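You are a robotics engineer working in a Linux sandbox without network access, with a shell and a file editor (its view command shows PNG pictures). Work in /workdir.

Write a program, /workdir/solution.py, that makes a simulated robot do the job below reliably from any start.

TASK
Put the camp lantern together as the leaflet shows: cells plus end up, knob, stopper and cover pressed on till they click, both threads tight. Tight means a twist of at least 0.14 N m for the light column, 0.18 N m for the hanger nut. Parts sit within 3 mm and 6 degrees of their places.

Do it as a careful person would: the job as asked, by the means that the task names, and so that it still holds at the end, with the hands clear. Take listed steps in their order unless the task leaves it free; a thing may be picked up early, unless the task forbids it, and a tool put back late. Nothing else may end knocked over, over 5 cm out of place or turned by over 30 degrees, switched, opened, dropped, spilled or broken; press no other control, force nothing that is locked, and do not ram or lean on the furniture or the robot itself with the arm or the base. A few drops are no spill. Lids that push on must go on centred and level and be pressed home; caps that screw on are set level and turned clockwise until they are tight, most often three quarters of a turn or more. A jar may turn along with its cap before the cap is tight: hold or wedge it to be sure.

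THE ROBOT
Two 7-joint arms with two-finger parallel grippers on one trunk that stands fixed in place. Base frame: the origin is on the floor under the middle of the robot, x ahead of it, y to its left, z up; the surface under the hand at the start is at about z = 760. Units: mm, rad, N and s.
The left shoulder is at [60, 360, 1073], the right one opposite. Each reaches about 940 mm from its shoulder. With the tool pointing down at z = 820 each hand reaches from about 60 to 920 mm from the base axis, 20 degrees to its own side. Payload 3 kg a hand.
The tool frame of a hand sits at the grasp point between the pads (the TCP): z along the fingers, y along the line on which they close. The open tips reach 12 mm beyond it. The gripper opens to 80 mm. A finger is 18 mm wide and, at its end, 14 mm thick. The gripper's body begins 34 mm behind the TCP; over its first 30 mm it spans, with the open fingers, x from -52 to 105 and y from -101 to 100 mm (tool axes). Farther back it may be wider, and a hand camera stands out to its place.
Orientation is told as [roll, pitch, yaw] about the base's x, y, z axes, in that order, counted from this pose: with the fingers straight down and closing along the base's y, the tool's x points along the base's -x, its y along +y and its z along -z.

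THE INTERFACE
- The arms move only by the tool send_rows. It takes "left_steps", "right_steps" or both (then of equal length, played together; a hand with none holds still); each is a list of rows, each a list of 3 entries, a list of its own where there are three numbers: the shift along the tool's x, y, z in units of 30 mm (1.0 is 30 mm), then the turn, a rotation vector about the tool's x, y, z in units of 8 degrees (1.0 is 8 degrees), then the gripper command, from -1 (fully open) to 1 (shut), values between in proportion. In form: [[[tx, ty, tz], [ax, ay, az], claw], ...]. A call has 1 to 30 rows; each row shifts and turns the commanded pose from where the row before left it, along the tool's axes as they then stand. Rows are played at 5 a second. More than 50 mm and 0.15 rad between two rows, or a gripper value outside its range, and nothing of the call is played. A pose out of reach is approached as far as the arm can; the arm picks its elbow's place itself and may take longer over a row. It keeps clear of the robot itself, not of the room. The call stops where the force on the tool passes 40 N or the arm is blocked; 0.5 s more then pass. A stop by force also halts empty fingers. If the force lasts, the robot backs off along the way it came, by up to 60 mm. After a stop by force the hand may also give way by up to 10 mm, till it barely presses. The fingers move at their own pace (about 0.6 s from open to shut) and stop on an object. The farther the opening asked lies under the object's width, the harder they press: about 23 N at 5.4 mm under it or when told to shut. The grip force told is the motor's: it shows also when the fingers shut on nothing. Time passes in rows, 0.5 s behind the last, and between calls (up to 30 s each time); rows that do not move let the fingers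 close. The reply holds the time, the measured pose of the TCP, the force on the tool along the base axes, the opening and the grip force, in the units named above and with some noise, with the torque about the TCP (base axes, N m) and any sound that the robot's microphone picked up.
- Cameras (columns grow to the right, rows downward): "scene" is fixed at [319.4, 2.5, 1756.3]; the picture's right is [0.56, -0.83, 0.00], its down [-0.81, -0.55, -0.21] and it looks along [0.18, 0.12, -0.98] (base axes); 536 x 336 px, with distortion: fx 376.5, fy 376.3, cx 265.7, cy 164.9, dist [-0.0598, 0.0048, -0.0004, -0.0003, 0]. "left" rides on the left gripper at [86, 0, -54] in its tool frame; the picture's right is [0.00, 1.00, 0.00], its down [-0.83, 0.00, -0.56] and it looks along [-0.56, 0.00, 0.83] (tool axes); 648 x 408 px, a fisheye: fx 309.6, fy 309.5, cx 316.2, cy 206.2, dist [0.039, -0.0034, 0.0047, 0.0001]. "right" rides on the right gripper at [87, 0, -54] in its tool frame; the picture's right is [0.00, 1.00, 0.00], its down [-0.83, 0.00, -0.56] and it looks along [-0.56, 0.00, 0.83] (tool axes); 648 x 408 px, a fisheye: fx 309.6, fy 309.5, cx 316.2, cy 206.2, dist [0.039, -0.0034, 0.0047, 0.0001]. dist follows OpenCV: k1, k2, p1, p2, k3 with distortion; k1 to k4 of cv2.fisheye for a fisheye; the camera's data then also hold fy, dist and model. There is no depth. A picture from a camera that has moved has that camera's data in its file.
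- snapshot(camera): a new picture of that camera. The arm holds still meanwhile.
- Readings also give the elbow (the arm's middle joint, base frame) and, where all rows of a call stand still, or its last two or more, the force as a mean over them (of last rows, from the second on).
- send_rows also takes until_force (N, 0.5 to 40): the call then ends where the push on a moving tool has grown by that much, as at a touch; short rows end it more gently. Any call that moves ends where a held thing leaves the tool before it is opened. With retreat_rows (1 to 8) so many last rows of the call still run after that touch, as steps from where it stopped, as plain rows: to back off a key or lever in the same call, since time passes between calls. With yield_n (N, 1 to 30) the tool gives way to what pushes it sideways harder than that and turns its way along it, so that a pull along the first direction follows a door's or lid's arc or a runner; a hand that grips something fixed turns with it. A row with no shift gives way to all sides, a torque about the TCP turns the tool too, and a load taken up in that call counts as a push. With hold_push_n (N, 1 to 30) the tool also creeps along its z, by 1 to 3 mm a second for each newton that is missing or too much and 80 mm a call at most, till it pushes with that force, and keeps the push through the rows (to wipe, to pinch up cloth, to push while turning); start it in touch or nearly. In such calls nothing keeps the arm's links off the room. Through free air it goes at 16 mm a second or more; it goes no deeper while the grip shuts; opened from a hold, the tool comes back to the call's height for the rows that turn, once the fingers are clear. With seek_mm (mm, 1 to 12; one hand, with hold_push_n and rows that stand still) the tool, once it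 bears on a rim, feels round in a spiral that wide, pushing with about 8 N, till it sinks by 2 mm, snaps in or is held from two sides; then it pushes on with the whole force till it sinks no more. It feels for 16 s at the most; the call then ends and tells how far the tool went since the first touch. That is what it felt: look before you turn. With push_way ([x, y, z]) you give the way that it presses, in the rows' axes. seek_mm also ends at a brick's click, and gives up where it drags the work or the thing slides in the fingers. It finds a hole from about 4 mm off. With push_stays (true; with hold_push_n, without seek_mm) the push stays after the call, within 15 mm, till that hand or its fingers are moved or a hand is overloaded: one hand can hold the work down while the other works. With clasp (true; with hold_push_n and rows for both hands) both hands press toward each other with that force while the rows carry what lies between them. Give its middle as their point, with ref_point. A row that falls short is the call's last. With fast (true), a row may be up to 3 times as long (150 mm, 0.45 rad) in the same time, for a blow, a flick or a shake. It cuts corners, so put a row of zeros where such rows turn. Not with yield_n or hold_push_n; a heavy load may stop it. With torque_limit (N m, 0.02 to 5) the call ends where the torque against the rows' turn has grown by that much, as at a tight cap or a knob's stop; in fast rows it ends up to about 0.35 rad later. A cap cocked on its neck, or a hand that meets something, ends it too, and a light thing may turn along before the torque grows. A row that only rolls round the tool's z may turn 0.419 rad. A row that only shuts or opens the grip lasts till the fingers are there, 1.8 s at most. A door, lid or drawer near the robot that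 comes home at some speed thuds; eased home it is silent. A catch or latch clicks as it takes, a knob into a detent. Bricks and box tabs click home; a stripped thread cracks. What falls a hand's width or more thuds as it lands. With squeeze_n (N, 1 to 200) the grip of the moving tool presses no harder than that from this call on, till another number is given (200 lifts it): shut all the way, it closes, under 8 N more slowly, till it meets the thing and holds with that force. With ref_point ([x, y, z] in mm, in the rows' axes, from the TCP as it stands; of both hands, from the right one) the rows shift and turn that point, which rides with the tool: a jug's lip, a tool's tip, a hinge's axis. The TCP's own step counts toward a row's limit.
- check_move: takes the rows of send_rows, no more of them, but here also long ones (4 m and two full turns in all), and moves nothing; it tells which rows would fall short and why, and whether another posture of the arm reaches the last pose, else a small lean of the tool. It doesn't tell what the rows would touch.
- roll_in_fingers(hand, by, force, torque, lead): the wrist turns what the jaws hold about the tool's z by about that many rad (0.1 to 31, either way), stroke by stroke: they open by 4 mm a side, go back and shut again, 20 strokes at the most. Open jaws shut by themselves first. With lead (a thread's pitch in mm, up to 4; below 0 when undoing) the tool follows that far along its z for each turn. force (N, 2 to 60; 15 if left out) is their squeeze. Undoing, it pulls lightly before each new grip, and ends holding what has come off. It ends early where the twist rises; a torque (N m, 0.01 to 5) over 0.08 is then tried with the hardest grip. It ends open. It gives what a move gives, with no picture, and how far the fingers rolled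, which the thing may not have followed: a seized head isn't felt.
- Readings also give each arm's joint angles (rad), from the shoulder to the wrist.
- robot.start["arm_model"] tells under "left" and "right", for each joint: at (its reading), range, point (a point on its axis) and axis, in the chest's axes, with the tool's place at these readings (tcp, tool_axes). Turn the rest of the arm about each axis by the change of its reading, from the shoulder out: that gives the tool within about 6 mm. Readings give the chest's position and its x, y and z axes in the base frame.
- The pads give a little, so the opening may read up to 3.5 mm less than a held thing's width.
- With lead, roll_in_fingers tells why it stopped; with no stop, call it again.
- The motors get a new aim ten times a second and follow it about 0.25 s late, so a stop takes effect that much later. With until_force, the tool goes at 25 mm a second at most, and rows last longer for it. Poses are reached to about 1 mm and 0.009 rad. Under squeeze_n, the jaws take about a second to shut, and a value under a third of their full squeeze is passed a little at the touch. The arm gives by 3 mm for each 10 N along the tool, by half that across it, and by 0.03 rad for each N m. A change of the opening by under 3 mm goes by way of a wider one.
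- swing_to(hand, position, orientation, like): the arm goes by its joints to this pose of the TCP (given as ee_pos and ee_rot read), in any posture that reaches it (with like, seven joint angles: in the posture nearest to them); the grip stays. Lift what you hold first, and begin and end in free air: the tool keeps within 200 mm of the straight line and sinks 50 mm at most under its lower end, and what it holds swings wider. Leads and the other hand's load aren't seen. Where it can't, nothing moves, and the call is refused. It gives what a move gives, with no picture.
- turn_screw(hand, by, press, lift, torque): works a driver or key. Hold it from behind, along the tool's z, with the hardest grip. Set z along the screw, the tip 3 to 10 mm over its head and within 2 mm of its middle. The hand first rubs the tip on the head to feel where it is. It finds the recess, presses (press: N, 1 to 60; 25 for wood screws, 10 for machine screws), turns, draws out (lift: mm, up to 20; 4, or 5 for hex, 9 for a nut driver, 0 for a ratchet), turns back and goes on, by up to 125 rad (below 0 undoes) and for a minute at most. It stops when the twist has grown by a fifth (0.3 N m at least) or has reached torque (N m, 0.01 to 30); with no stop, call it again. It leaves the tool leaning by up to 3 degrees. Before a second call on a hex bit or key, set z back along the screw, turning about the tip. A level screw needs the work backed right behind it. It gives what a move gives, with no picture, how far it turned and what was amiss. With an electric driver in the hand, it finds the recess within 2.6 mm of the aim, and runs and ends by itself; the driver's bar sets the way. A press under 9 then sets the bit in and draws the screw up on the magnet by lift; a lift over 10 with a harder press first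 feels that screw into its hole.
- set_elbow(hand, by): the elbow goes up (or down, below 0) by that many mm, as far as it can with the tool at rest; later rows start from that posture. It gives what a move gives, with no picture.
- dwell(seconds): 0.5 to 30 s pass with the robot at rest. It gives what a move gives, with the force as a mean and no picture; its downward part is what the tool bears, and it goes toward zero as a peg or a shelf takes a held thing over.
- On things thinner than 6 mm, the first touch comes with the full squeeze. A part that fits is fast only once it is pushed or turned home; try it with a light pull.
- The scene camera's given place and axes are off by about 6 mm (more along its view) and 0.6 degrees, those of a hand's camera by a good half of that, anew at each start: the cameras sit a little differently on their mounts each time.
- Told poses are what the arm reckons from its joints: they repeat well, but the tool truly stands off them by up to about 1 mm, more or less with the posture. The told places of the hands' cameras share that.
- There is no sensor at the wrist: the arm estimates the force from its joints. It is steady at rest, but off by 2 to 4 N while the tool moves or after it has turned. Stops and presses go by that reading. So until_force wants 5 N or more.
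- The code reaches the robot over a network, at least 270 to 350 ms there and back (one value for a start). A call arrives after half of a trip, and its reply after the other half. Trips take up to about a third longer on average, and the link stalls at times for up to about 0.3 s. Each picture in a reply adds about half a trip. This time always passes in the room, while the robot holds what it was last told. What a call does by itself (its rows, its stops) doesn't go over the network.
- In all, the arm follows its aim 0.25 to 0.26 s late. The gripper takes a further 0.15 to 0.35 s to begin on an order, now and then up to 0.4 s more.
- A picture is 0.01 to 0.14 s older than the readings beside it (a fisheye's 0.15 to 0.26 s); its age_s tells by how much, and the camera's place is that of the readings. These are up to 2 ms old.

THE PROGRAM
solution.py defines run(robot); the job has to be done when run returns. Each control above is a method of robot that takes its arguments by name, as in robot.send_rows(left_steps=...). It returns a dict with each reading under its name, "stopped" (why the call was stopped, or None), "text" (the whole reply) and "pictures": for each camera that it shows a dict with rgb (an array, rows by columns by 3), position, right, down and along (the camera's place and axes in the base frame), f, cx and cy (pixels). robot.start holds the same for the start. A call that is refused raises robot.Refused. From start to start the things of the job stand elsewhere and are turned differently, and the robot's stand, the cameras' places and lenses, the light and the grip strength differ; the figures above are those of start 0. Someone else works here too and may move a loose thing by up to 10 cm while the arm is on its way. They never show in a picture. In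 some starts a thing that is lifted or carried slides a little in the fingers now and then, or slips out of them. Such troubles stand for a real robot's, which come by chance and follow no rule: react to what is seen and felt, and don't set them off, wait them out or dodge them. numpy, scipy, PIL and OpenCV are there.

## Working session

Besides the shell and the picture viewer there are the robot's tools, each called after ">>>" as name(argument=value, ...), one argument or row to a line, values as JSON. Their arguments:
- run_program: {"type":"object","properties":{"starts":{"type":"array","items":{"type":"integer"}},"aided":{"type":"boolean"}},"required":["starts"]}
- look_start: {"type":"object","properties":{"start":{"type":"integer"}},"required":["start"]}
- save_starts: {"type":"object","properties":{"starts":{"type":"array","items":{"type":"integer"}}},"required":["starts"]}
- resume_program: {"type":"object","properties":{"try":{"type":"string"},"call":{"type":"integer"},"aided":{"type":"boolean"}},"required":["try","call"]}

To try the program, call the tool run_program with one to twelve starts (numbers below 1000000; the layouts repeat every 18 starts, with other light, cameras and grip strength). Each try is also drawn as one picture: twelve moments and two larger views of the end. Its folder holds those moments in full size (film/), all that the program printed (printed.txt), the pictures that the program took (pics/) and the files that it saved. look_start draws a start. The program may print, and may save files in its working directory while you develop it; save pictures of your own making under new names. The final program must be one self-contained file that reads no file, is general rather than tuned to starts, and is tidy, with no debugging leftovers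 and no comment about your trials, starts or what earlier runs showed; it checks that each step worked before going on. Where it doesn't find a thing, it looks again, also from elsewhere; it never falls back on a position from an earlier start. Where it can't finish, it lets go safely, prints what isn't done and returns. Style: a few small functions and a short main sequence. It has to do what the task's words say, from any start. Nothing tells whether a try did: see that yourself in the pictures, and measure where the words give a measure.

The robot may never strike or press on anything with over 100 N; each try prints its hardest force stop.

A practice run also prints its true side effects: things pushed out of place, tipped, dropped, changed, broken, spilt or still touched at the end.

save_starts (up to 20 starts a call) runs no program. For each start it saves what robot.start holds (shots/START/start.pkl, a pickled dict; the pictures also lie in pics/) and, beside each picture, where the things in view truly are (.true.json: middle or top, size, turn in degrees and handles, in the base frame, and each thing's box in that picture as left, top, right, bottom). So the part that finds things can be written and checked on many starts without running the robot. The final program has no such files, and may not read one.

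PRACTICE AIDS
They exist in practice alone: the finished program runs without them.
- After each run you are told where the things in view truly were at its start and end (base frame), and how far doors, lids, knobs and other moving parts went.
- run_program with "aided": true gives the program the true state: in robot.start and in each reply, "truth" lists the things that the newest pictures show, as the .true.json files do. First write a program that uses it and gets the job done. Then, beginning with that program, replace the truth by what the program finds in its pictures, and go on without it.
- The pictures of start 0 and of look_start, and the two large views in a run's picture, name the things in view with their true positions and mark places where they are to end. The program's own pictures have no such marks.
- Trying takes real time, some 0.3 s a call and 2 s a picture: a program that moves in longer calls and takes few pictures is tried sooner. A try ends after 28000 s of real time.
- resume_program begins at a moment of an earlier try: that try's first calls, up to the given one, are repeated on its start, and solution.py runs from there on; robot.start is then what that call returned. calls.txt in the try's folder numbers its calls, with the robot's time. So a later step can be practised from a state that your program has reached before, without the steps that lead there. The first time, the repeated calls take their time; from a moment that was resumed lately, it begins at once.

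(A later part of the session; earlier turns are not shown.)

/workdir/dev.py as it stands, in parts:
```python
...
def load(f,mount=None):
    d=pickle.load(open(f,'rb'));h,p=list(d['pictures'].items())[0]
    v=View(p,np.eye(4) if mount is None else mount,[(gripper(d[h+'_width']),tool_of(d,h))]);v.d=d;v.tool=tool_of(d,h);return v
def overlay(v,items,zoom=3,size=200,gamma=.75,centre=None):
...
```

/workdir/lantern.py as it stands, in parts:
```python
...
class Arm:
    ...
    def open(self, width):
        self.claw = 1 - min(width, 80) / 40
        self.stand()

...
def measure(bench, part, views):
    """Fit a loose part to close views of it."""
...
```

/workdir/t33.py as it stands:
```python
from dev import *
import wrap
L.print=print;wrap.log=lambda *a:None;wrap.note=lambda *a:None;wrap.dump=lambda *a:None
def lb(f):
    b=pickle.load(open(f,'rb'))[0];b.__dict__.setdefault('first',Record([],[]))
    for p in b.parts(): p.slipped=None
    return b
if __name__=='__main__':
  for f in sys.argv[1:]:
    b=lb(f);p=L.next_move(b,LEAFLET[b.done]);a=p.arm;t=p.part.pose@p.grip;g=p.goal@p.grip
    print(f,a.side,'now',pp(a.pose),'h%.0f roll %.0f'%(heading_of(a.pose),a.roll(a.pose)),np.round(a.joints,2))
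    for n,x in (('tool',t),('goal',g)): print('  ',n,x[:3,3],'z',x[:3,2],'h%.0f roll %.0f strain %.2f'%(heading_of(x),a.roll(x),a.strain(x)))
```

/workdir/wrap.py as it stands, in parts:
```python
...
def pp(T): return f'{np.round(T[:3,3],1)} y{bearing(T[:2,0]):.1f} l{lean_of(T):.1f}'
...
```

>>> run_program(
  starts=[78,85,86,87,88,89,93,97,90,94,99,102],
  aided=true,
)

```text
start 78: the program ran to its end; ended at 1647 s after 737 calls; force stops 0; side effects: lantern globe on the floor; picture: runs/055_start78/film.png
truly, at the start (base frame, mm): lantern base middle [681.0, 101.0, 785.0], turned 73.0 degrees; purple cell middle [688.0, 395.0, 799.0], turned -88.0 degrees; purple cell middle [690.0, 357.0, 799.0], turned -88.0 degrees; purple cell middle [691.0, 319.0, 799.0], turned -88.0 degrees; purple cell middle [712.0, 239.0, 799.0], turned -73.0 degrees; frosted globe middle [414.0, 240.0, 802.0], turned 153.0 degrees; guard rod middle [702.0, 15.0, 808.0], turned -88.0 degrees; guard rod middle [703.0, -23.0, 808.0], turned -88.0 degrees; guard rod middle [705.0, -61.0, 808.0], turned -88.0 degrees; guard rod middle [706.0, -99.0, 808.0], turned -88.0 degrees; lantern roof middle [560.0, -129.0, 778.0], turned 125.0 degrees; dimmer knob middle [552.0, 92.0, 774.0], turned -88.0 degrees; port stopper middle [616.0, -20.0, 776.0], turned -137.0 degrees; battery cover middle [519.0, 431.0, 802.0], turned -138.0 degrees; light column middle [415.0, 98.0, 807.0], turned 153.0 degrees; hanger nut middle [446.0, 42.0, 783.0], turned -131.0 degrees
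truly, at the end (base frame, mm): lantern base middle [615.0, 157.0, 785.0], turned 75.0 degrees; frosted globe middle [405.0, 63.0, 37.0], turned -175.0 degrees; guard rod middle [702.0, 15.0, 808.0], turned -88.0 degrees; guard rod middle [703.0, -23.0, 808.0], turned -88.0 degrees; guard rod middle [705.0, -61.0, 808.0], turned -88.0 degrees; guard rod middle [706.0, -99.0, 808.0], turned -88.0 degrees; lantern roof middle [560.0, -129.0, 778.0], turned 125.0 degrees; dimmer knob middle [654.0, 123.0, 796.0], turned 13.0 degrees; port stopper middle [666.0, 166.0, 792.0], turned -105.0 degrees; battery cover middle [599.0, 161.0, 833.0], turned 75.0 degrees; light column middle [599.0, 161.0, 908.0], turned 77.0 degrees; hanger nut middle [446.0, 42.0, 783.0], turned -131.0 degrees
[377 677s] Trouble: the globe has left the fingers.
[413 768s] Trouble: the globe is not where it was seen.
[492 957s] Trouble: no globe is in sight.
[571 1175s] Trouble: no globe is in sight.
[650 1391s] Trouble: no globe is in sight.
[729 1604s] Trouble: no globe is in sight.
[737 1647s] Not done: press the catch home, put in the globe, put in the rod, put in the rod, put in the rod, put in the rod, put in the roof, put in the nut

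start 85: the program ran to its end; ended at 1577 s after 776 calls; force stops 0; side effects: none; picture: runs/055_start85/film.png
truly, at the start (base frame, mm): lantern base middle [641.0, 32.0, 785.0], turned -99.0 degrees; purple cell middle [625.0, 337.0, 799.0], turned -137.0 degrees; purple cell middle [642.0, 259.0, 799.0], turned -90.0 degrees; purple cell middle [642.0, 221.0, 799.0], turned -90.0 degrees; purple cell middle [641.0, 130.0, 799.0], turned -123.0 degrees; frosted globe middle [463.0, -24.0, 803.0], turned -135.0 degrees; guard rod middle [642.0, -83.0, 808.0], turned -90.0 degrees; guard rod middle [642.0, -121.0, 808.0], turned -90.0 degrees; guard rod middle [642.0, -159.0, 808.0], turned -90.0 degrees; guard rod middle [642.0, -197.0, 808.0], turned -90.0 degrees; lantern roof middle [502.0, -163.0, 778.0], turned 100.0 degrees; dimmer knob middle [400.0, 104.0, 774.0], turned 2.0 degrees; port stopper middle [392.0, 51.0, 776.0], turned 180.0 degrees; battery cover middle [419.0, 306.0, 802.0], turned 37.0 degrees; light column middle [487.0, 208.0, 813.0], turned 18.0 degrees; hanger nut middle [391.0, -216.0, 783.0], turned -137.0 degrees
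truly, at the end (base frame, mm): lantern base middle [641.0, 32.0, 785.0], turned -100.0 degrees; frosted globe middle [656.0, 30.0, 891.0], turned -74.0 degrees; guard rod middle [650.0, -38.0, 771.0], turned 59.0 degrees; guard rod middle [695.0, 56.0, 885.0], turned -161.0 degrees; guard rod middle [630.0, 68.0, 885.0], turned -100.0 degrees; guard rod middle [683.0, -9.0, 885.0], turned -27.0 degrees; lantern roof middle [502.0, -163.0, 778.0], turned 100.0 degrees; dimmer knob middle [598.0, 62.0, 796.0], turned 25.0 degrees; port stopper middle [591.0, 19.0, 792.0], turned -101.0 degrees; battery cover middle [657.0, 30.0, 832.0], turned -10.0 degrees; light column middle [657.0, 30.0, 907.0], turned -86.0 degrees; hanger nut middle [391.0, -216.0, 783.0], turned -137.0 degrees
[152 290s] Trouble: the cell has left the fingers.
[431 781s] Trouble: the rod has left the fingers.
[552 1019s] Trouble: there is no way to fit the rod.
[587 1110s] Trouble: there is no way to fit the rod.
[637 1234s] Trouble: the fingers found no rod.
[682 1344s] Trouble: there is no way to fit the rod.
[732 1467s] Trouble: the fingers found no rod.
[768 1561s] Trouble: there is no way to fit the rod.
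[776 1577s] Not done: put in the rod, put in the roof, put in the nut

start 86: the program ran to its end; ended at 1837 s after 957 calls; force stops 0; side effects: none; picture: runs/055_start86/film.png
truly, at the start (base frame, mm): lantern base middle [632.0, -7.0, 785.0], turned 79.0 degrees; purple cell middle [657.0, 287.0, 799.0], turned -92.0 degrees; purple cell middle [656.0, 249.0, 799.0], turned -92.0 degrees; purple cell middle [655.0, 211.0, 799.0], turned -92.0 degrees; purple cell middle [645.0, 115.0, 799.0], turned 137.0 degrees; frosted globe middle [434.0, -257.0, 803.0], turned -15.0 degrees; guard rod middle [646.0, -93.0, 808.0], turned -92.0 degrees; guard rod middle [645.0, -131.0, 808.0], turned -92.0 degrees; guard rod middle [643.0, -169.0, 808.0], turned -92.0 degrees; guard rod middle [642.0, -207.0, 808.0], turned -92.0 degrees; lantern roof middle [538.0, -182.0, 778.0], turned -92.0 degrees; dimmer knob middle [514.0, -264.0, 774.0], turned -148.0 degrees; port stopper middle [515.0, 98.0, 776.0], turned 113.0 degrees; battery cover middle [507.0, 325.0, 802.0], turned -35.0 degrees; light column middle [447.0, 26.0, 813.0], turned 129.0 degrees; hanger nut middle [454.0, -125.0, 783.0], turned -47.0 degrees
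truly, at the end (base frame, mm): lantern base middle [589.0, -5.0, 785.0], turned 61.0 degrees; frosted globe middle [576.0, 3.0, 891.0], turned -105.0 degrees; guard rod middle [563.0, 48.0, 885.0], turned -62.0 degrees; guard rod middle [530.0, -10.0, 885.0], turned -180.0 degrees; guard rod middle [588.0, -42.0, 885.0], turned -107.0 degrees; lantern roof middle [575.0, 3.0, 933.0], turned 149.0 degrees; dimmer knob middle [620.0, -47.0, 796.0], turned 48.0 degrees; port stopper middle [641.0, -8.0, 792.0], turned -119.0 degrees; battery cover middle [575.0, 3.0, 832.0], turned 60.0 degrees; hanger nut middle [575.0, 3.0, 962.0], turned 174.0 degrees
[286 542s] Trouble: the column has left the fingers.
[505 952s] Trouble: the rod has left the fingers.
[590 1134s] Trouble: the roof has left the fingers.
[688 1353s] Trouble: the fingers found no rod.
[957 1837s] The lantern is put together.

start 87: the program ran to its end; ended at 1216 s after 534 calls; force stops 0; side effects: none; picture: runs/055_start87/film.png
truly, at the start (base frame, mm): lantern base middle [633.0, 17.0, 785.0], turned 76.0 degrees; purple cell middle [615.0, 326.0, 799.0], turned -113.0 degrees; purple cell middle [642.0, 259.0, 799.0], turned -90.0 degrees; purple cell middle [642.0, 221.0, 799.0], turned -90.0 degrees; purple cell middle [724.0, 102.0, 776.0], turned -40.0 degrees; frosted globe middle [497.0, -88.0, 803.0], turned -95.0 degrees; guard rod middle [642.0, -83.0, 808.0], turned -90.0 degrees; guard rod middle [642.0, -121.0, 808.0], turned -90.0 degrees; guard rod middle [642.0, -159.0, 808.0], turned -90.0 degrees; guard rod middle [642.0, -197.0, 808.0], turned -90.0 degrees; lantern roof middle [508.0, -273.0, 778.0], turned -126.0 degrees; dimmer knob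 middle [441.0, -177.0, 774.0], turned -39.0 degrees; port stopper middle [400.0, -15.0, 776.0], turned 58.0 degrees; battery cover middle [418.0, 321.0, 802.0], turned 137.0 degrees; light column middle [415.0, 93.0, 813.0], turned -149.0 degrees; hanger nut middle [355.0, -164.0, 777.0], turned -62.0 degrees
truly, at the end (base frame, mm): lantern base middle [571.0, 56.0, 785.0], turned 98.0 degrees; purple cell middle [531.0, 72.0, 805.0], turned -166.0 degrees; purple cell middle [537.0, 31.0, 805.0], turned -60.0 degrees; purple cell middle [579.0, 36.0, 805.0], turned -101.0 degrees; purple cell middle [724.0, 106.0, 777.0], turned -84.0 degrees; frosted globe middle [497.0, -88.0, 803.0], turned -95.0 degrees; guard rod middle [642.0, -83.0, 808.0], turned -90.0 degrees; guard rod middle [642.0, -121.0, 808.0], turned -90.0 degrees; guard rod middle [642.0, -159.0, 808.0], turned -90.0 degrees; guard rod middle [642.0, -197.0, 808.0], turned -90.0 degrees; lantern roof middle [508.0, -273.0, 778.0], turned -126.0 degrees; dimmer knob middle [620.0, 41.0, 796.0], turned -44.0 degrees; port stopper middle [615.0, 84.0, 792.0], turned 98.0 degrees; battery cover middle [418.0, 321.0, 802.0], turned 137.0 degrees; light column middle [415.0, 93.0, 813.0], turned -149.0 degrees; hanger nut middle [355.0, -164.0, 777.0], turned -62.0 degrees
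[73 179s] Trouble: the lantern is not where it was seen.
[110 281s] Trouble: the left hand was stopped on its way.
[147 384s] Trouble: the left hand was stopped on its way.
[184 485s] Trouble: the left hand was stopped on its way.
[379 838s] Trouble: the fingers found no cell.
[428 961s] Trouble: the fingers found no cell.
[477 1081s] Trouble: the fingers found no cell.
[526 1199s] Trouble: the fingers found no cell.
[534 1216s] Not done: put in the cell, put in the cover, put in the column, put in the globe, put in the rod, put in the rod, put in the rod, put in the rod, put in the roof, put in the nut

start 88: the program ran to its end; ended at 2166 s after 1073 calls; force stops 0; side effects: lantern nut is still touched; picture: runs/055_start88/film.png
truly, at the start (base frame, mm): lantern base middle [636.0, 0.0, 785.0], turned -90.0 degrees; purple cell middle [692.0, 247.0, 799.0], turned -90.0 degrees; purple cell middle [692.0, 209.0, 799.0], turned -90.0 degrees; purple cell middle [692.0, 171.0, 799.0], turned -90.0 degrees; purple cell middle [639.0, 90.0, 799.0], turned -50.0 degrees; frosted globe middle [545.0, -107.0, 803.0], turned -172.0 degrees; guard rod middle [692.0, -133.0, 808.0], turned -90.0 degrees; guard rod middle [692.0, -171.0, 808.0], turned -90.0 degrees; guard rod middle [692.0, -209.0, 808.0], turned -90.0 degrees; guard rod middle [692.0, -247.0, 808.0], turned -90.0 degrees; lantern roof middle [587.0, -225.0, 778.0], turned -90.0 degrees; dimmer knob middle [596.0, 138.0, 774.0], turned 6.0 degrees; port stopper middle [414.0, -210.0, 770.0], turned 20.0 degrees; battery cover middle [562.0, 325.0, 802.0], turned -36.0 degrees; light column middle [407.0, 58.0, 807.0], turned 97.0 degrees; hanger nut middle [582.0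, -304.0, 783.0], turned 118.0 degrees
truly, at the end (base frame, mm): lantern base middle [637.0, -3.0, 785.0], turned -93.0 degrees; frosted globe middle [653.0, -4.0, 891.0], turned -69.0 degrees; guard rod middle [622.0, 30.0, 884.0], turned 171.0 degrees; guard rod middle [618.0, -36.0, 884.0], turned -48.0 degrees; lantern roof middle [653.0, -4.0, 932.0], turned -3.0 degrees; dimmer knob middle [591.0, 21.0, 796.0], turned 13.0 degrees; port stopper middle [589.0, -23.0, 792.0], turned -93.0 degrees; battery cover middle [653.0, -5.0, 832.0], turned -93.0 degrees; light column middle [653.0, -5.0, 907.0], turned -71.0 degrees; hanger nut middle [655.0, -8.0, 961.0], turned -115.0 degrees; beige kit board middle [582.0, 0.0, 771.0], turned -90.0 degrees; pry bar cover plate middle [791.0, 12.0, 768.0], turned -92.0 degrees; pocket pry bar middle [791.0, 0.0, 764.0], turned -92.0 degrees; lantern leaflet middle [915.0, 0.0, 893.0], turned -90.0 degrees; cross screwdriver middle [754.0, -385.0, 771.0], turned 3.0 degrees
[127 264s] Trouble: the cell has left the fingers.
[256 512s] Trouble: the hand met something on its way to the cell.
[307 638s] Trouble: the cell has left the fingers.
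[397 840s] Trouble: the cell has left the fingers.
[760 1494s] Trouble: the nut has left the fingers.
[833 1638s] Trouble: the nut does not go in.
[961 1930s] Trouble: the fingers found no nut.
[997 2014s] Trouble: the nut is not where it was seen.
[1073 2166s] Trouble: the nut does not go in.
given up

start 89: the program ran to its end; ended at 1571 s after 852 calls; force stops 0; side effects: none; picture: runs/055_start89/film.png
truly, at the start (base frame, mm): lantern base middle [664.0, 61.0, 785.0], turned -67.0 degrees; purple cell middle [667.0, 330.0, 799.0], turned 90.0 degrees; purple cell middle [692.0, 259.0, 799.0], turned -90.0 degrees; purple cell middle [692.0, 221.0, 799.0], turned -90.0 degrees; purple cell middle [692.0, 183.0, 799.0], turned -90.0 degrees; frosted globe middle [451.0, -29.0, 803.0], turned 115.0 degrees; guard rod middle [692.0, -83.0, 808.0], turned -90.0 degrees; guard rod middle [692.0, -121.0, 808.0], turned -90.0 degrees; guard rod middle [692.0, -159.0, 808.0], turned -90.0 degrees; guard rod middle [692.0, -197.0, 808.0], turned -90.0 degrees; lantern roof middle [587.0, -175.0, 778.0], turned -90.0 degrees; dimmer knob middle [445.0, -138.0, 774.0], turned -170.0 degrees; port stopper middle [441.0, 44.0, 776.0], turned 132.0 degrees; battery cover middle [494.0, 352.0, 802.0], turned 142.0 degrees; light column middle [514.0, 43.0, 813.0], turned -33.0 degrees; hanger nut middle [512.0, -257.0, 783.0], turned -40.0 degrees
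truly, at the end (base frame, mm): lantern base middle [664.0, 61.0, 785.0], turned -68.0 degrees; frosted globe middle [679.0, 66.0, 891.0], turned 140.0 degrees; guard rod middle [722.0, 48.0, 885.0], turned 171.0 degrees; guard rod middle [698.0, 109.0, 885.0], turned -128.0 degrees; guard rod middle [661.0, 24.0, 885.0], turned -177.0 degrees; guard rod middle [636.0, 85.0, 885.0], turned 172.0 degrees; lantern roof middle [680.0, 66.0, 933.0], turned -70.0 degrees; dimmer knob middle [613.0, 64.0, 796.0], turned 163.0 degrees; port stopper middle [629.0, 23.0, 792.0], turned 112.0 degrees; battery cover middle [679.0, 66.0, 832.0], turned 111.0 degrees; hanger nut middle [679.0, 66.0, 962.0], turned 47.0 degrees
[260 473s] Trouble: the cover has left the fingers.
[550 991s] Trouble: the rod has left the fingers.
[624 1153s] Trouble: the fingers found no rod.
[852 1570s] The lantern is put together.

start 93: the program ran to its end; ended at 1877 s after 925 calls; force stops 0; side effects: none; picture: runs/055_start93/film.png
truly, at the start (base frame, mm): lantern base middle [601.0, 95.0, 785.0], turned 8.0 degrees; purple cell middle [642.0, 347.0, 799.0], turned -90.0 degrees; purple cell middle [642.0, 309.0, 799.0], turned -90.0 degrees; purple cell middle [686.0, 234.0, 799.0], turned 135.0 degrees; purple cell middle [727.0, 102.0, 778.0], turned 113.0 degrees; frosted globe middle [364.0, 54.0, 802.0], turned -156.0 degrees; guard rod middle [642.0, -33.0, 808.0], turned -90.0 degrees; guard rod middle [642.0, -71.0, 808.0], turned -90.0 degrees; guard rod middle [642.0, -109.0, 808.0], turned -90.0 degrees; guard rod middle [642.0, -147.0, 808.0], turned -90.0 degrees; lantern roof middle [508.0, -219.0, 778.0], turned -90.0 degrees; dimmer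 knob middle [397.0, -122.0, 774.0], turned 2.0 degrees; port stopper middle [544.0, -2.0, 776.0], turned -78.0 degrees; battery cover middle [500.0, 357.0, 802.0], turned 93.0 degrees; light column middle [463.0, -16.0, 813.0], turned -110.0 degrees; hanger nut middle [561.0, -78.0, 783.0], turned 166.0 degrees
truly, at the end (base frame, mm): lantern base middle [600.0, 95.0, 785.0], turned 7.0 degrees; frosted globe middle [598.0, 111.0, 891.0], turned -119.0 degrees; guard rod middle [627.0, 148.0, 885.0], turned -114.0 degrees; guard rod middle [635.0, 82.0, 885.0], turned -89.0 degrees; guard rod middle [569.0, 75.0, 885.0], turned -159.0 degrees; guard rod middle [562.0, 140.0, 885.0], turned 133.0 degrees; lantern roof middle [598.0, 111.0, 933.0], turned 95.0 degrees; dimmer knob middle [584.0, 46.0, 796.0], turned -91.0 degrees; port stopper middle [628.0, 51.0, 792.0], turned 7.0 degrees; battery cover middle [598.0, 111.0, 832.0], turned 96.0 degrees; hanger nut middle [598.0, 111.0, 962.0], turned 49.0 degrees
[215 414s] Trouble: the fingers found no cell.
[342 686s] Trouble: the cover has left the fingers.
[416 843s] Trouble: the column has left the fingers.
[593 1191s] Trouble: the left hand was stopped on its way.
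[636 1297s] Trouble: the rod has left the fingers.
[672 1394s] Trouble: the rod is not where it was seen.
[925 1877s] The lantern is put together.

start 97: the program ran to its end; ended at 1655 s after 878 calls; force stops 0; side effects: none; picture: runs/055_start97/film.png
truly, at the start (base frame, mm): lantern base middle [601.0, 124.0, 785.0], turned -172.0 degrees; purple cell middle [642.0, 397.0, 799.0], turned -90.0 degrees; purple cell middle [642.0, 359.0, 799.0], turned -90.0 degrees; purple cell middle [642.0, 321.0, 799.0], turned -90.0 degrees; purple cell middle [623.0, 223.0, 799.0], turned -150.0 degrees; frosted globe middle [489.0, 50.0, 803.0], turned -76.0 degrees; guard rod middle [642.0, 17.0, 808.0], turned -90.0 degrees; guard rod middle [642.0, -21.0, 808.0], turned -90.0 degrees; guard rod middle [642.0, -59.0, 808.0], turned -90.0 degrees; guard rod middle [642.0, -97.0, 808.0], turned -90.0 degrees; lantern roof middle [495.0, -80.0, 778.0], turned 134.0 degrees; dimmer knob middle [398.0, 85.0, 774.0], turned -141.0 degrees; port stopper middle [347.0, 184.0, 770.0], turned 160.0 degrees; battery cover middle [471.0, 467.0, 802.0], turned 114.0 degrees; light column middle [555.0, 259.0, 813.0], turned 25.0 degrees; hanger nut middle [477.0, 176.0, 783.0], turned -121.0 degrees
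truly, at the end (base frame, mm): lantern base middle [602.0, 123.0, 785.0], turned -177.0 degrees; frosted globe middle [604.0, 107.0, 891.0], turned 126.0 degrees; guard rod middle [569.0, 138.0, 885.0], turned 93.0 degrees; guard rod middle [638.0, 76.0, 885.0], turned -59.0 degrees; guard rod middle [572.0, 73.0, 885.0], turned -118.0 degrees; guard rod middle [635.0, 142.0, 885.0], turned -57.0 degrees; lantern roof middle [603.0, 107.0, 933.0], turned -89.0 degrees; dimmer knob middle [622.0, 171.0, 796.0], turned -164.0 degrees; port stopper middle [578.0, 169.0, 792.0], turned 3.0 degrees; battery cover middle [603.0, 107.0, 832.0], turned 3.0 degrees; light column middle [603.0, 107.0, 908.0], turned 57.0 degrees; hanger nut middle [603.0, 107.0, 962.0], turned -138.0 degrees
[210 413s] Trouble: the cell has left the fingers.
[497 942s] Trouble: the globe has left the fingers.
[878 1654s] The lantern is put together.

start 90: the program ran to its end; ended at 1491 s after 794 calls; force stops 0; side effects: none; picture: runs/055_start90/film.png
truly, at the start (base frame, mm): lantern base middle [544.0, 52.0, 785.0], turned 82.0 degrees; purple cell middle [591.0, 382.0, 799.0], turned 165.0 degrees; purple cell middle [552.0, 357.0, 799.0], turned 157.0 degrees; purple cell middle [592.0, 271.0, 799.0], turned -90.0 degrees; purple cell middle [608.0, 153.0, 799.0], turned 41.0 degrees; frosted globe middle [329.0, -90.0, 803.0], turned -124.0 degrees; guard rod middle [592.0, -33.0, 808.0], turned -90.0 degrees; guard rod middle [592.0, -71.0, 808.0], turned -90.0 degrees; guard rod middle [592.0, -109.0, 808.0], turned -90.0 degrees; guard rod middle [592.0, -147.0, 808.0], turned -90.0 degrees; lantern roof middle [446.0, -85.0, 778.0], turned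 85.0 degrees; dimmer knob middle [310.0, -158.0, 768.0], turned -175.0 degrees; port stopper middle [387.0, 134.0, 776.0], turned -153.0 degrees; battery cover middle [439.0, 353.0, 802.0], turned 149.0 degrees; light column middle [432.0, 53.0, 813.0], turned -177.0 degrees; hanger nut middle [377.0, 80.0, 783.0], turned -66.0 degrees
truly, at the end (base frame, mm): lantern base middle [542.0, 53.0, 785.0], turned 80.0 degrees; frosted globe middle [526.0, 56.0, 891.0], turned -121.0 degrees; guard rod middle [500.0, 95.0, 885.0], turned -133.0 degrees; guard rod middle [565.0, 82.0, 885.0], turned 127.0 degrees; guard rod middle [487.0, 30.0, 885.0], turned 19.0 degrees; guard rod middle [552.0, 17.0, 885.0], turned -86.0 degrees; lantern roof middle [526.0, 56.0, 933.0], turned -103.0 degrees; dimmer knob middle [584.0, 23.0, 796.0], turned 30.0 degrees; port stopper middle [592.0, 67.0, 792.0], turned 80.0 degrees; battery cover middle [526.0, 56.0, 832.0], turned 79.0 degrees; hanger nut middle [526.0, 56.0, 962.0], turned 166.0 degrees; vernier calliper middle [569.0, 552.0, 763.0], turned -90.0 degrees; calliper slide middle [581.0, 599.0, 764.0], slid to -0.0 (shut 0.0, open 100.0); screw test block middle [630.0, -500.0, 770.0], turned -84.0 degrees
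truly, parts that move: calliper slide slides from 0 (shut) to 100 (open) mm: -0 at the start, -0 to -0 on the way, -0 at the end
[64 159s] Trouble: the knob has left the fingers.
[273 541s] Trouble: the cell has left the fingers.
[496 936s] Trouble: the rod has left the fingers.
[794 1491s] The lantern is put together.

start 94: the program ran to its end; ended at 549 s after 218 calls; force stops 0; side effects: none; picture: runs/055_start94/film.png
truly, at the start (base frame, mm): lantern base middle [695.0, 100.0, 785.0], turned 85.0 degrees; purple cell middle [701.0, 387.0, 799.0], turned -92.0 degrees; purple cell middle [700.0, 349.0, 799.0], turned -92.0 degrees; purple cell middle [699.0, 311.0, 799.0], turned -92.0 degrees; purple cell middle [697.0, 273.0, 799.0], turned -92.0 degrees; frosted globe middle [446.0, 276.0, 803.0], turned -163.0 degrees; guard rod middle [689.0, 8.0, 808.0], turned -92.0 degrees; guard rod middle [687.0, -30.0, 808.0], turned -92.0 degrees; guard rod middle [686.0, -68.0, 808.0], turned -92.0 degrees; guard rod middle [685.0, -106.0, 808.0], turned -92.0 degrees; lantern roof middle [611.0, -99.0, 778.0], turned 174.0 degrees; dimmer knob middle [461.0, 191.0, 774.0], turned -149.0 degrees; port stopper middle [435.0, -45.0, 776.0], turned -52.0 degrees; battery cover middle [506.0, 415.0, 802.0], turned -140.0 degrees; light column middle [536.0, 173.0, 813.0], turned -60.0 degrees; hanger nut middle [527.0, -156.0, 783.0], turned -76.0 degrees
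truly, at the end (base frame, mm): lantern base middle [695.0, 100.0, 785.0], turned 85.0 degrees; purple cell middle [701.0, 387.0, 799.0], turned -92.0 degrees; purple cell middle [700.0, 349.0, 799.0], turned -92.0 degrees; purple cell middle [699.0, 311.0, 799.0], turned -92.0 degrees; purple cell middle [697.0, 273.0, 799.0], turned -92.0 degrees; frosted globe middle [446.0, 276.0, 803.0], turned -163.0 degrees; guard rod middle [688.0, 8.0, 808.0], turned -92.0 degrees; guard rod middle [687.0, -30.0, 808.0], turned -92.0 degrees; guard rod middle [686.0, -68.0, 808.0], turned -92.0 degrees; guard rod middle [685.0, -106.0, 808.0], turned -92.0 degrees; lantern roof middle [611.0, -99.0, 778.0], turned 174.0 degrees; dimmer knob middle [740.0, 74.0, 796.0], turned 87.0 degrees; port stopper middle [763.0, 168.0, 770.0], turned 139.0 degrees; battery cover middle [506.0, 415.0, 802.0], turned -140.0 degrees; light column middle [536.0, 173.0, 813.0], turned -60.0 degrees; hanger nut middle [527.0, -156.0, 783.0], turned -76.0 degrees
[94 214s] Trouble: the stopper has left the fingers.
[123 266s] Trouble: there is no way to fit the stopper.
[152 346s] Trouble: there is no way to fit the stopper.
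[181 426s] Trouble: there is no way to fit the stopper.
[210 505s] Trouble: there is no way to fit the stopper.
[218 549s] Not done: put in the stopper, put in the cell, put in the cell, put in the cell, put in the cell, put in the cover, put in the column, put in the globe, put in the rod, put in the rod, put in the rod, put in the rod, put in the roof, put in the nut

start 99: the program ran to its end; ended at 1931 s after 975 calls; force stops 0; side effects: none; picture: runs/055_start99/film.png
truly, at the start (base frame, mm): lantern base middle [697.0, -29.0, 785.0], turned -37.0 degrees; purple cell middle [692.0, 247.0, 799.0], turned -90.0 degrees; purple cell middle [692.0, 209.0, 799.0], turned -90.0 degrees; purple cell middle [692.0, 171.0, 799.0], turned -90.0 degrees; purple cell middle [692.0, 133.0, 799.0], turned -90.0 degrees; frosted globe middle [591.0, 166.0, 803.0], turned -99.0 degrees; guard rod middle [692.0, -133.0, 808.0], turned -90.0 degrees; guard rod middle [692.0, -171.0, 808.0], turned -90.0 degrees; guard rod middle [692.0, -209.0, 808.0], turned -90.0 degrees; guard rod middle [692.0, -247.0, 808.0], turned -90.0 degrees; lantern roof middle [462.0, -237.0, 778.0], turned -116.0 degrees; dimmer knob middle [571.0, -124.0, 774.0], turned 160.0 degrees; port stopper middle [432.0, -134.0, 776.0], turned -141.0 degrees; battery cover middle [482.0, 260.0, 802.0], turned 152.0 degrees; light column middle [492.0, -94.0, 813.0], turned 132.0 degrees; hanger nut middle [571.0, -304.0, 783.0], turned 75.0 degrees
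truly, at the end (base frame, mm): lantern base middle [697.0, -31.0, 785.0], turned -63.0 degrees; frosted globe middle [711.0, -24.0, 891.0], turned 128.0 degrees; guard rod middle [726.0, 20.0, 885.0], turned -138.0 degrees; guard rod middle [667.0, -9.0, 885.0], turned 162.0 degrees; guard rod middle [696.0, -68.0, 885.0], turned -48.0 degrees; guard rod middle [755.0, -38.0, 885.0], turned -4.0 degrees; lantern roof middle [711.0, -23.0, 933.0], turned 26.0 degrees; dimmer knob middle [645.0, -33.0, 796.0], turned 172.0 degrees; port stopper middle [665.0, -72.0, 792.0], turned 117.0 degrees; battery cover middle [711.0, -24.0, 832.0], turned 117.0 degrees; light column middle [711.0, -24.0, 908.0], turned -82.0 degrees; hanger nut middle [711.0, -24.0, 962.0], turned -105.0 degrees
[57 149s] Trouble: there is no way to fit the knob.
[183 401s] Trouble: the cell has left the fingers.
[312 663s] Trouble: there is no way to fit the cell.
[425 919s] Trouble: the cell has left the fingers.
[975 1930s] The lantern is put together.

start 102: the program ran to its end; ended at 1526 s after 792 calls; force stops 0; side effects: none; picture: runs/055_start102/film.png
truly, at the start (base frame, mm): lantern base middle [824.0, -59.0, 785.0], turned -5.0 degrees; purple cell middle [759.0, 223.0, 799.0], turned -30.0 degrees; purple cell middle [792.0, 159.0, 799.0], turned -90.0 degrees; purple cell middle [792.0, 121.0, 799.0], turned -90.0 degrees; purple cell middle [792.0, 83.0, 799.0], turned -90.0 degrees; frosted globe middle [538.0, -95.0, 803.0], turned -71.0 degrees; guard rod middle [792.0, -183.0, 808.0], turned -90.0 degrees; guard rod middle [792.0, -221.0, 808.0], turned -90.0 degrees; guard rod middle [792.0, -259.0, 808.0], turned -90.0 degrees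; guard rod middle [792.0, -297.0, 808.0], turned -90.0 degrees; lantern roof middle [684.0, -218.0, 778.0], turned -143.0 degrees; dimmer knob middle [546.0, -218.0, 774.0], turned 162.0 degrees; port stopper middle [505.0, -34.0, 770.0], turned -147.0 degrees; battery cover middle [560.0, 211.0, 802.0], turned 163.0 degrees; light column middle [506.0, 36.0, 807.0], turned -38.0 degrees; hanger nut middle [698.0, -362.0, 783.0], turned -21.0 degrees
truly, at the end (base frame, mm): lantern base middle [696.0, -69.0, 785.0], turned -31.0 degrees; frosted globe middle [705.0, -55.0, 891.0], turned 78.0 degrees; guard rod middle [715.0, -101.0, 885.0], turned -62.0 degrees; guard rod middle [659.0, -67.0, 885.0], turned 163.0 degrees; guard rod middle [693.0, -10.0, 885.0], turned 149.0 degrees; lantern roof middle [704.0, -56.0, 933.0], turned -123.0 degrees; dimmer knob middle [653.0, -98.0, 796.0], turned -98.0 degrees; port stopper middle [691.0, -121.0, 792.0], turned 149.0 degrees; battery cover middle [704.0, -55.0, 832.0], turned 59.0 degrees; hanger nut middle [704.0, -55.0, 962.0], turned -171.0 degrees
[104 267s] Trouble: the knob is not where it was seen.
[436 856s] Trouble: the globe has left the fingers.
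[586 1151s] Trouble: the rod has left the fingers.
[792 1526s] The lantern is put together.
```

```bash
cd /workdir; cat > lg.sh <<'E'
#!/bin/bash
# lg.sh run_start from to
awk -v a=$2 -v b=$3 '/^\[/{n=substr($1,2)+0; p=(n>=a&&n<=b)} p&&/^\[/' runs/$1/log.txt | cut -c1-${4:-190}
E
chmod +x lg.sh; ./lg.sh 055_start87 51 192 330; ./lg.sh 055_start87 365 430
```

```text
[51 107s] mount [3.59, 0.5, -0.36, -0.36, 0.05, 0.42] support 0.88 8
[51 107s] stock True 37s cpu
[57 150s]   measure cell [691.3 101.9 774.7] y0.5 l76.0 moved [ 0.1  0.6  0.4 -0.1 -0.2  0. ] ev 0.21 | err [-1.1  0.3  6.5] yaw -40.0 tilt 76
[57 150s]   confirm cell True
[57 150s] drawing ('left', array([21., 21.,  0.]), array([-84.6,  30.8,   0. ]), '[538.8  56.1 766. ] y90.2 l0.0') 2.5
[63 160s]   track [616.4  21.2 764.8] y76.1 l0.2 moved [-0. -0. -0.  0. -0. -0.] sup 0.83 | err [-1.   0.4 -1.2] yaw 76.0 tilt 0
[68 169s]   lined [-0.4  0.5  7.3]
[69 172s]   feel 5 TOUCH short [-0.6 -1.   2.9] F [ 0.1  2.8 -1.3]
[70 176s]   feel 18 free short [ 2.9 -0.4  3.5] F [ 3.4 -2.4  8.4]
[73 179s] Trouble: the lantern is not where it was seen.
[102 231s] stock True 48s cpu
[109 277s]   measure cell [691.1 101.5 774.7] y0.4 l76.2 moved [ 0.1  0.1  0.4  0.1 -0.4 -0. ] ev 0.21 | err [-1.4 -0.3  6.4] yaw -40.0 tilt 76
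[109 277s]   confirm cell True
[109 277s] drawing None 1.2
[109 277s] === step 0 knob: knob [ 441.4 -177.2  766. ] y-2.8 l0.0 left tilt 0 -> [622.2  40.9 788. ] y-7.3 l0.0 cost 2.1 (0s)
[110 281s]    OUT OF REACH left hand out of reach, approached as far as the arm can: row 12 (row 12: joint 1 at its end (1 is at the shoulder); short by 26.0 mm and 0.087 rad) [[2.86, -1.52, -1.58, 1.79, -1.52, 1.55, 0.29]] [[498.7, -96.5, 878.4]]
[110 281s] Trouble: the left hand was stopped on its way.
[139 333s] stock True 47s cpu
[146 379s]   measure cell [691.4 101.3 774.7] y0.3 l76.2 moved [ 0.1  0.1  0.5  0.1  0.4 -0. ] ev 0.21 | err [-1.1 -0.6  6.4] yaw -40.0 tilt 76
[146 379s]   confirm cell True
[146 379s] drawing None 1.5
[146 379s] === step 0 knob: knob [ 441.2 -177.4  766. ] y-2.6 l0.0 left tilt 0 -> [621.9  40.5 788. ] y-7.3 l0.0 cost 2.1 (0s)
[147 384s]    OUT OF REACH left hand out of reach, approached as far as the arm can: row 12 (row 12: joint 1 at its end (1 is at the shoulder); short by 26.0 mm and 0.052 rad) [[2.86, -1.52, -1.58, 1.78, -1.52, 1.55, -0.12]] [[506.5, -94.6, 878.5]]
[147 384s] Trouble: the left hand was stopped on its way.
[176 435s] stock True 46s cpu
[183 481s]   measure cell [691.3 101.2 774.7] y0.8 l76.2 moved [ 0.2  0.5  0.8  0.4 -0.6 -0. ] ev 0.21 | err [-1.2 -0.6  6.4] yaw -40.0 tilt 76
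[183 481s]   confirm cell True
[183 481s] drawing None 1.5
[183 481s] === step 0 knob: knob [ 441.3 -177.1  766. ] y-2.5 l0.0 left tilt 0 -> [621.9  40.4 788. ] y-7.3 l0.0 cost 2.1 (0s)
[184 485s]    OUT OF REACH left hand out of reach, approached as far as the arm can: row 9 (row 9: joint 1 at its end (1 is at the shoulder); short by 32.0 mm and 0.105 rad) [[2.86, -1.48, -1.59, 1.55, -1.44, 1.68, -0.28]] [[587.8, -34.6, 881.9]]
[184 485s] Trouble: the left hand was stopped on its way.
[366 815s]   track [554.6  55.2 764.7] y97.5 l0.0 moved [ 0.1  0.1 -0.1 -0.  -0.  -0.1] sup 0.69 | err [-0.5  1.3 -1.3] yaw 98.0 tilt 0
[366 815s]   inspect cell height -0.1 ev 0.18 sup 0.68 | err [-0.8  1.1 -1.9] yaw -101.0 tilt 0
[366 815s] === step 5 cell: cell [691.2 101.4 774.7] y0.3 l76.0 left tilt 90 -> [537.8 289.8 774.9] y-90.0 l90.0 cost 11.0 (2s)
[375 831s]   measure cell [690.7 102.3 774.7] y0.3 l77.4 moved [-0.2  0.9 -0.5  0.1  1.4 -0. ] ev 0.23 | err [-1.6  0.4  5.8] yaw -40.0 tilt 76
[378 836s]   feel 9 free short [ 0.1 -0.1 -0.8] F [ 0.4  1.9 -2.1]
[379 838s] Trouble: the fingers found no cell.
[408 891s] stock True 32s cpu
[415 937s]   measure cell [690.6 102.9 774.7] y-0.7 l76.2 moved [ -0.1   0.1  65.3 179.3  -0.    2.5] ev 0.19 | err [-0.8 -0.1  6.4] yaw -43.0 tilt 77
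[415 937s]   confirm cell True
[415 937s] === step 5 cell: cell [690.6 102.9 774.7] y-0.7 l76.2 left tilt 90 -> [537.8 289.8 774.9] y-90.0 l90.0 cost 11.0 (2s)
[424 954s]   measure cell [690.1 103.2 774.7] y-0.8 l77.6 moved [-0.2  0.4 -0.5  0.1  1.4  0. ] ev 0.20 | err [-1.2  0.2  5.7] yaw -43.0 tilt 77
[427 959s]   feel 9 free short [ 0.  -0.1 -0.4] F [-0.2  2.2  0.4]
[428 961s] Trouble: the fingers found no cell.
```

```bash
cd /workdir; ./lg.sh 055_start86 500 735 170 | grep -v "track\|lined"; echo; ./lg.sh 055_start89 548 680 170 | grep -v "track\|lined"; echo;  ./lg.sh 055_start93 200 262 170 | grep -v "track\|lined"
```

```text
[501 944s]   feel 9 free short [-0.4  0.3 -1.1] F [0.9 0.1 0.9]
[504 949s]    HEARD thud
[504 949s] FORCED DROP rod row 2 of 12 [ 627.7 -160.7  876.1] y13.1 l0.1
[505 952s] Trouble: the rod has left the fingers.
[534 1004s] stock True 26s cpu
[541 1045s]   measure rod [ 586.9 -229.7  770.9] y85.1 l89.6 moved [ 3.9 -2.8  0.6 -2.9 -3.  -0. ] ev 0.13 | err [-0.5  0.7  0.2] yaw 167.0 tilt 90
[541 1045s]   confirm rod True
[541 1045s] === step 11 rod: rod [ 644. -169.  766.] y1.0 l0.0 right tilt 0 -> [588.5 -43.6 842. ] y-14.4 l0.0 cost 0.6 (1s)
[547 1055s]   measure rod [ 644.  -169.   766.3] y1.0 l0.0 moved [-0.  -0.   0.3 -0.   0.   0. ] ev 0.28 | err [1.  0.  0.8] yaw -92.0 tilt 0
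[550 1061s]   feel 9 free short [0.5 0.3 0. ] F [0.7 0.7 0.8]
[555 1068s]   hold rod tip moved [ 0.4 -0.  -0.3] turn [-0.1  0.3  0. ] sup 0.85 w 9.0 | err [ 0.6 -0.6 -0. ] yaw -107.0 tilt 0
[557 1076s]   feel 9 free short [ 0.6 -0.6  0.5] F [ 0.2 -1.1  1.1]
[559 1076s]   hold rod tip moved [-0.4 -0.2 -0.1] turn [-0.  -0.3  0. ] sup 0.81 w 9.0 | err [ 0.2 -0.5  0.9] yaw -107.0 tilt 1
[561 1081s]   feel 5 TOUCH short [-0.4 -0.3 12.8] F [ 1.1 -1.1  0.1]
[562 1082s]   feel 8 TOUCH short [-0.   0.6 12.5] F [ 0.8  0.1 -1.2]
[565 1084s]   hold rod tip moved [0.3 0.1 0.2] turn [-0.1  0.2  0. ] sup 0.79 w 9.0 | err [ 0.2 -0.5  0.5] yaw -107.0 tilt 0
[570 1094s]   feel 5 TOUCH short [-0.  -0.6 12.6] F [ 1.6 -0.7 -0.3]
[571 1096s]   feel 8 TOUCH short [-0.1 -0.   1.9] F [-1.7 -0.9  1.1]
[577 1102s]   inspect rod height 0.3 ev 0.24 sup 0.76 | err [ 0.5  0.2 -0.2] yaw -107.0 tilt 0
[577 1102s] === step 12 rod: roof [ 538.6 -181.8  766. ] y-1.9 l0.0 left tilt 0 -> [530.2 287.2 766. ] y0.0 l0.0 cost 20.4 (1s)
[584 1123s]   measure roof [ 538.4 -181.5  765.6] y-1.8 l0.0 moved [-0.2  0.3 -0.4  0.  -0.   0.1] ev 0.28 | err [0.4 0.5 0.1] yaw -92.0 tilt 0
[587 1128s]   feel 9 free short [0.  0.2 0.6] F [0.2 0.7 2. ]
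[590 1134s]    STOPPED stopped in row 7 (left hand): the held thing left the tool; the commanded pose is now the measured one
[590 1134s] Trouble: the roof has left the fingers.
[619 1187s] stock True 24s cpu
[625 1224s]   measure rod [ 586.8 -229.5  770.9] y76.7 l89.6 moved [-0.   2.1  0.5 -0.2  0.5  0. ] ev 0.12 | err [-0.6  0.9  0.2] yaw 167.0 tilt 90
[625 1224s]   confirm rod True
[625 1224s] === step 12 rod: roof [ 538.2 -180.1  766. ] y-1.8 l0.0 left tilt 0 -> [530.2 287.2 766. ] y0.0 l0.0 cost 18.8 (1s)
[632 1242s]   measure roof [ 537.8 -180.   765.6] y-1.8 l0.0 moved [-0.4  0.1 -0.4 -0.  -0.   0. ] ev 0.27 | err [0.8 0.  0.1] yaw -92.0 tilt 0
[635 1248s]   feel 9 free short [ 0.2  0.2 -0.4] F [ 0.5  1.2 -1.6]
[640 1258s]   hold roof tip moved [-0.4  0.3  0.1] turn [-0.  -0.5 -0.3] sup 0.72 w 33.2 | err [ 0.5  0.4 -0.7] yaw -90.0 tilt 0
[642 1263s]   feel 5 TOUCH short [0.  0.1 3.6] F [0.  1.8 0.7]
[648 1270s]   measure roof [530.1 287.3 765.8] y-0.2 l0.0 moved [-0.2 -0.1 -0.2  0.   0.  -0. ] ev 0.28 | err [0.1 0.3 0.3] yaw -90.0 tilt 0
[648 1270s] === step 12 rod: rod [ 605.9 -146.7  771.5] y76.7 l90.4 right tilt 90 -> [ 566.8 -219.8  770.9] y180.0 l90.0 cost 14.0 (2s)
[658 1291s]   measure rod [ 606.9 -145.8  770.9] y-102.7 l89.6 moved [ 0.7  0.8 -1.1 -0.  -0.8 -0. ] ev 0.16 | err [0.4 1.8 0.2] yaw 167.0 tilt 90
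[661 1296s]   feel 9 free short [ 0.2 -0.4 -0. ] F [-1.1  0.3 -1.4]
[666 1305s]   hold rod tip moved [ 0.7 -0.1 -0.5] turn [ 0.  -0.5  0. ] sup 0.66 w 8.0 | err [ 0.9 -0.1  0.7] yaw 90.0 tilt 90
[668 1309s]   feel 5 TOUCH short [0.7 0.4 4.4] F [ 0.8  0.5 -0.1]
[674 1316s]   measure rod [ 556.1 -223.5  781.8] y180.0 l87.4 moved [-10.4   4.2  11.4   0.2  -2.6  -0. ] ev 0.12 | err [-10.4  -2.5  12.7] yaw 90.0 tilt 90
[674 1316s] === step 12 rod: rod [ 556.1 -223.5  781.8] y180.0 l87.4 left tilt 48 -> [621.   14.1 842. ] y-134.3 l0.0 cost 4.6 (2s)
[684 1346s]   measure rod [ 561.4 -223.3  782.2] y1.7 l90.3 moved [-0.6 -0.3 -5.3 -0.5  2.9  0. ] ev 0.11 | err [-5.1 -2.6 11. ] yaw 90.0 tilt 90
[687 1351s]   feel 9 free short [-0.1 -0.7 -0.2] F [-1.1 -2.1  3. ]
[688 1353s] Trouble: the fingers found no rod.
[718 1409s] stock True 24s cpu
[724 1446s]   measure rod [ 567.6 -223.   775.3] y-179.8 l89.3 moved [-4.4  1.  -0.3 -0.3 -0.6  0. ] ev 0.12 | err [ 1.1 -2.3  4.8] yaw 90.0 tilt 90
[724 1446s]   confirm rod True
[724 1446s] === step 12 rod: rod [ 567.6 -223.   775.3] y-179.8 l89.3 left tilt 48 -> [620.9  14.1 842. ] y-134.3 l0.0 cost 5.4 (2s)
[734 1476s]   measure rod [ 565.9 -227.8  774.6] y-179.8 l89.6 moved [ 0.7  4.7  1.7  0.3  0.3 -0. ] ev 0.12 | err [-0.6 -6.8  3.9] yaw 90.0 tilt 90

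[549 989s]    HEARD thud
[549 989s] FORCED DROP rod row 11 of 13 [661.5  23.9 969.8] y67.5 l0.3
[550 991s] Trouble: the rod has left the fingers.
[579 1044s] stock True 29s cpu
[586 1089s]   measure rod [690.2   8.  776.5] y129.3 l93.8 moved [-2.9  3.5 -1.6  0.7  2.   0. ] ev 0.15 | err [-0.3  1.9  2.7] yaw 38.0 tilt 90
[586 1089s]   confirm rod True
[586 1089s] === step 12 rod: rod [690.2   8.  776.5] y129.3 l93.8 right tilt 75 -> [515.8 -41.3 770.9] y180.0 l90.0 cost 13.3 (2s)
[595 1104s]   measure rod [689.    8.9 774.2] y129.7 l92.2 moved [ 2.4 -0.3 -1.4  0.2 -1.6  0. ] ev 0.10 | err [-1.6  2.7  1.5] yaw 38.0 tilt 90
[598 1108s]   feel 9 free short [-0.2 -0.7  0.1] F [ 1.1  0.7 -0.3]
[603 1119s]   hold rod tip moved [ 1.7 -0.2  1. ] turn [0.1 1.8 0. ] sup 0.80 w 8.6 | err [1.  0.4 1.8] yaw -90.0 tilt 88
[605 1124s]   feel 5 TOUCH short [-0.2 -0.1  5.6] F [ 0.3 -0.4 -0.4]
[611 1130s]   measure rod [512.5 -44.4 772.5] y0.0 l91.1 moved [0.1 3.1 3.  0.2 1.  0. ] ev 0.11 | err [-1.9 -2.3  0.7] yaw -90.0 tilt 90
[611 1130s] === step 12 rod: rod [427.6 -44.3 770.9] y0.0 l88.9 right tilt 48 -> [660.6  24.5 842. ] y82.2 l0.0 cost 3.6 (1s)
[620 1147s]   measure rod [429.4 -44.2 770.9] y-0.0 l88.5 moved [ 0.   0.   1.9  0.3 -0.3 -0. ] ev 0.10 | err [-0.1 -2.5  1. ] yaw -90.0 tilt 90
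[623 1152s]   feel 9 free short [0.6 0.2 0.1] F [-0.7 -1.1 -1.5]
[624 1153s] Trouble: the fingers found no rod.
[653 1206s] stock True 23s cpu
[660 1244s]   measure rod [512.1 -46.3 770.8] y-179.8 l87.0 moved [ 2.9  2.1  1.   0.4 -5.  -0. ] ev 0.16 | err [-0.3 -2.4  2.1] yaw -91.0 tilt 90
[660 1244s]   confirm rod True
[660 1244s] === step 12 rod: rod [512.1 -46.3 770.8] y-179.8 l87.0 right tilt 48 -> [660.7  24.4 842. ] y82.2 l0.0 cost 3.0 (1s)
[669 1261s]   measure rod [512.2 -46.7 770.9] y-179.2 l89.1 moved [-0.1  0.4 -0.   0.3  2.2 -0. ] ev 0.14 | err [-0.3 -2.6  0.5] yaw -91.0 tilt 90
[672 1266s]   feel 9 free short [ 0.3  0.2 -0.3] F [ 0.  -0.8 -0.5]
[677 1276s]   hold rod tip moved [-0.3  0.5 -0.5] turn [-0.2  0.1  0.1] sup 0.38 w 8.6 | err [-1.9  0.2  0.4] yaw -178.0 tilt 2
[679 1283s]   feel 9 free short [-0.1 -0.8 -0.9] F [-0.5  0.7  0.5]

[202 389s]   inspect cell height -0.3 ev 0.21 sup 0.89 | err [-0.2 -1.  -1.2] yaw 172.0 tilt 0
[202 389s] === step 5 cell: cell [695.3 101.5 768.6] y0.5 l73.8 left tilt 90 -> [ 451.8 -102.8  774.9] y180.0 l90.0 cost 11.4 (3s)
[211 406s]   measure cell [695.6 101.3 768.6] y0.6 l75.0 moved [ 0.  -0.2  0.3  0.1  1.2 -0. ] ev 0.23 | err [-0.  -0.5 -1. ] yaw 113.0 tilt 74
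[214 412s]   feel 9 free short [ 0.5 -0.1  0.7] F [-0.5 -0.7  2. ]
[215 414s] Trouble: the fingers found no cell.
[244 469s] stock True 29s cpu
[251 515s]   measure cell [689.9  92.4 774.9] y3.3 l86.0 moved [   0.     0.3   64.6 -179.9   -0.    -0.6] ev 0.23 | err [ 0.3 -0.8 -0.9] yaw 117.0 tilt 85
[251 515s]   confirm cell True
[251 515s] === step 5 cell: cell [689.9  92.4 774.9] y3.3 l86.0 left tilt 105 -> [ 522.2 -110.2  774.9] y180.0 l90.0 cost 12.0 (3s)
[260 536s]   measure cell [689.3  92.2 774.9] y3.3 l85.0 moved [-0.  -0.1 -0.6 -0.3 -1.   0. ] ev 0.24 | err [-0.4 -0.8 -0.3] yaw 117.0 tilt 85
```

```bash
cd /workdir; cat > t36.py <<'E'
from t33 import *
def lm(f):
    b,p,vs=pickle.load(open(f,'rb'));return b,p,vs
if __name__=='__main__':
  rows=[]
  for f,c,yaw in (('055_start86/d0684',(566.5,-220.7,771),0),('055_start89/d0620',(514.4-42.5+0,-41.8,771),0)):
    b,p,vs=lm(f'runs/{f}_measure_rod.pkl');L.measure(b,p,vs);print(pp(p.pose),p.middle)
    rows.append(np.hstack([overlay(v,[(p.shape,p.pose)],zoom=2.5,size=190) for v in vs[:3]]))
  cv2.imwrite('v/a.png',np.vstack(rows))
E
python3 t36.py
```

```text
[ 561.4 -223.3  782.2] yaw 1.7 lean 90.3 [ 518.9 -223.6  782. ]
[429.4 -44.2 770.9] yaw -0.0 lean 88.5 [471.9 -44.5 772. ]
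```

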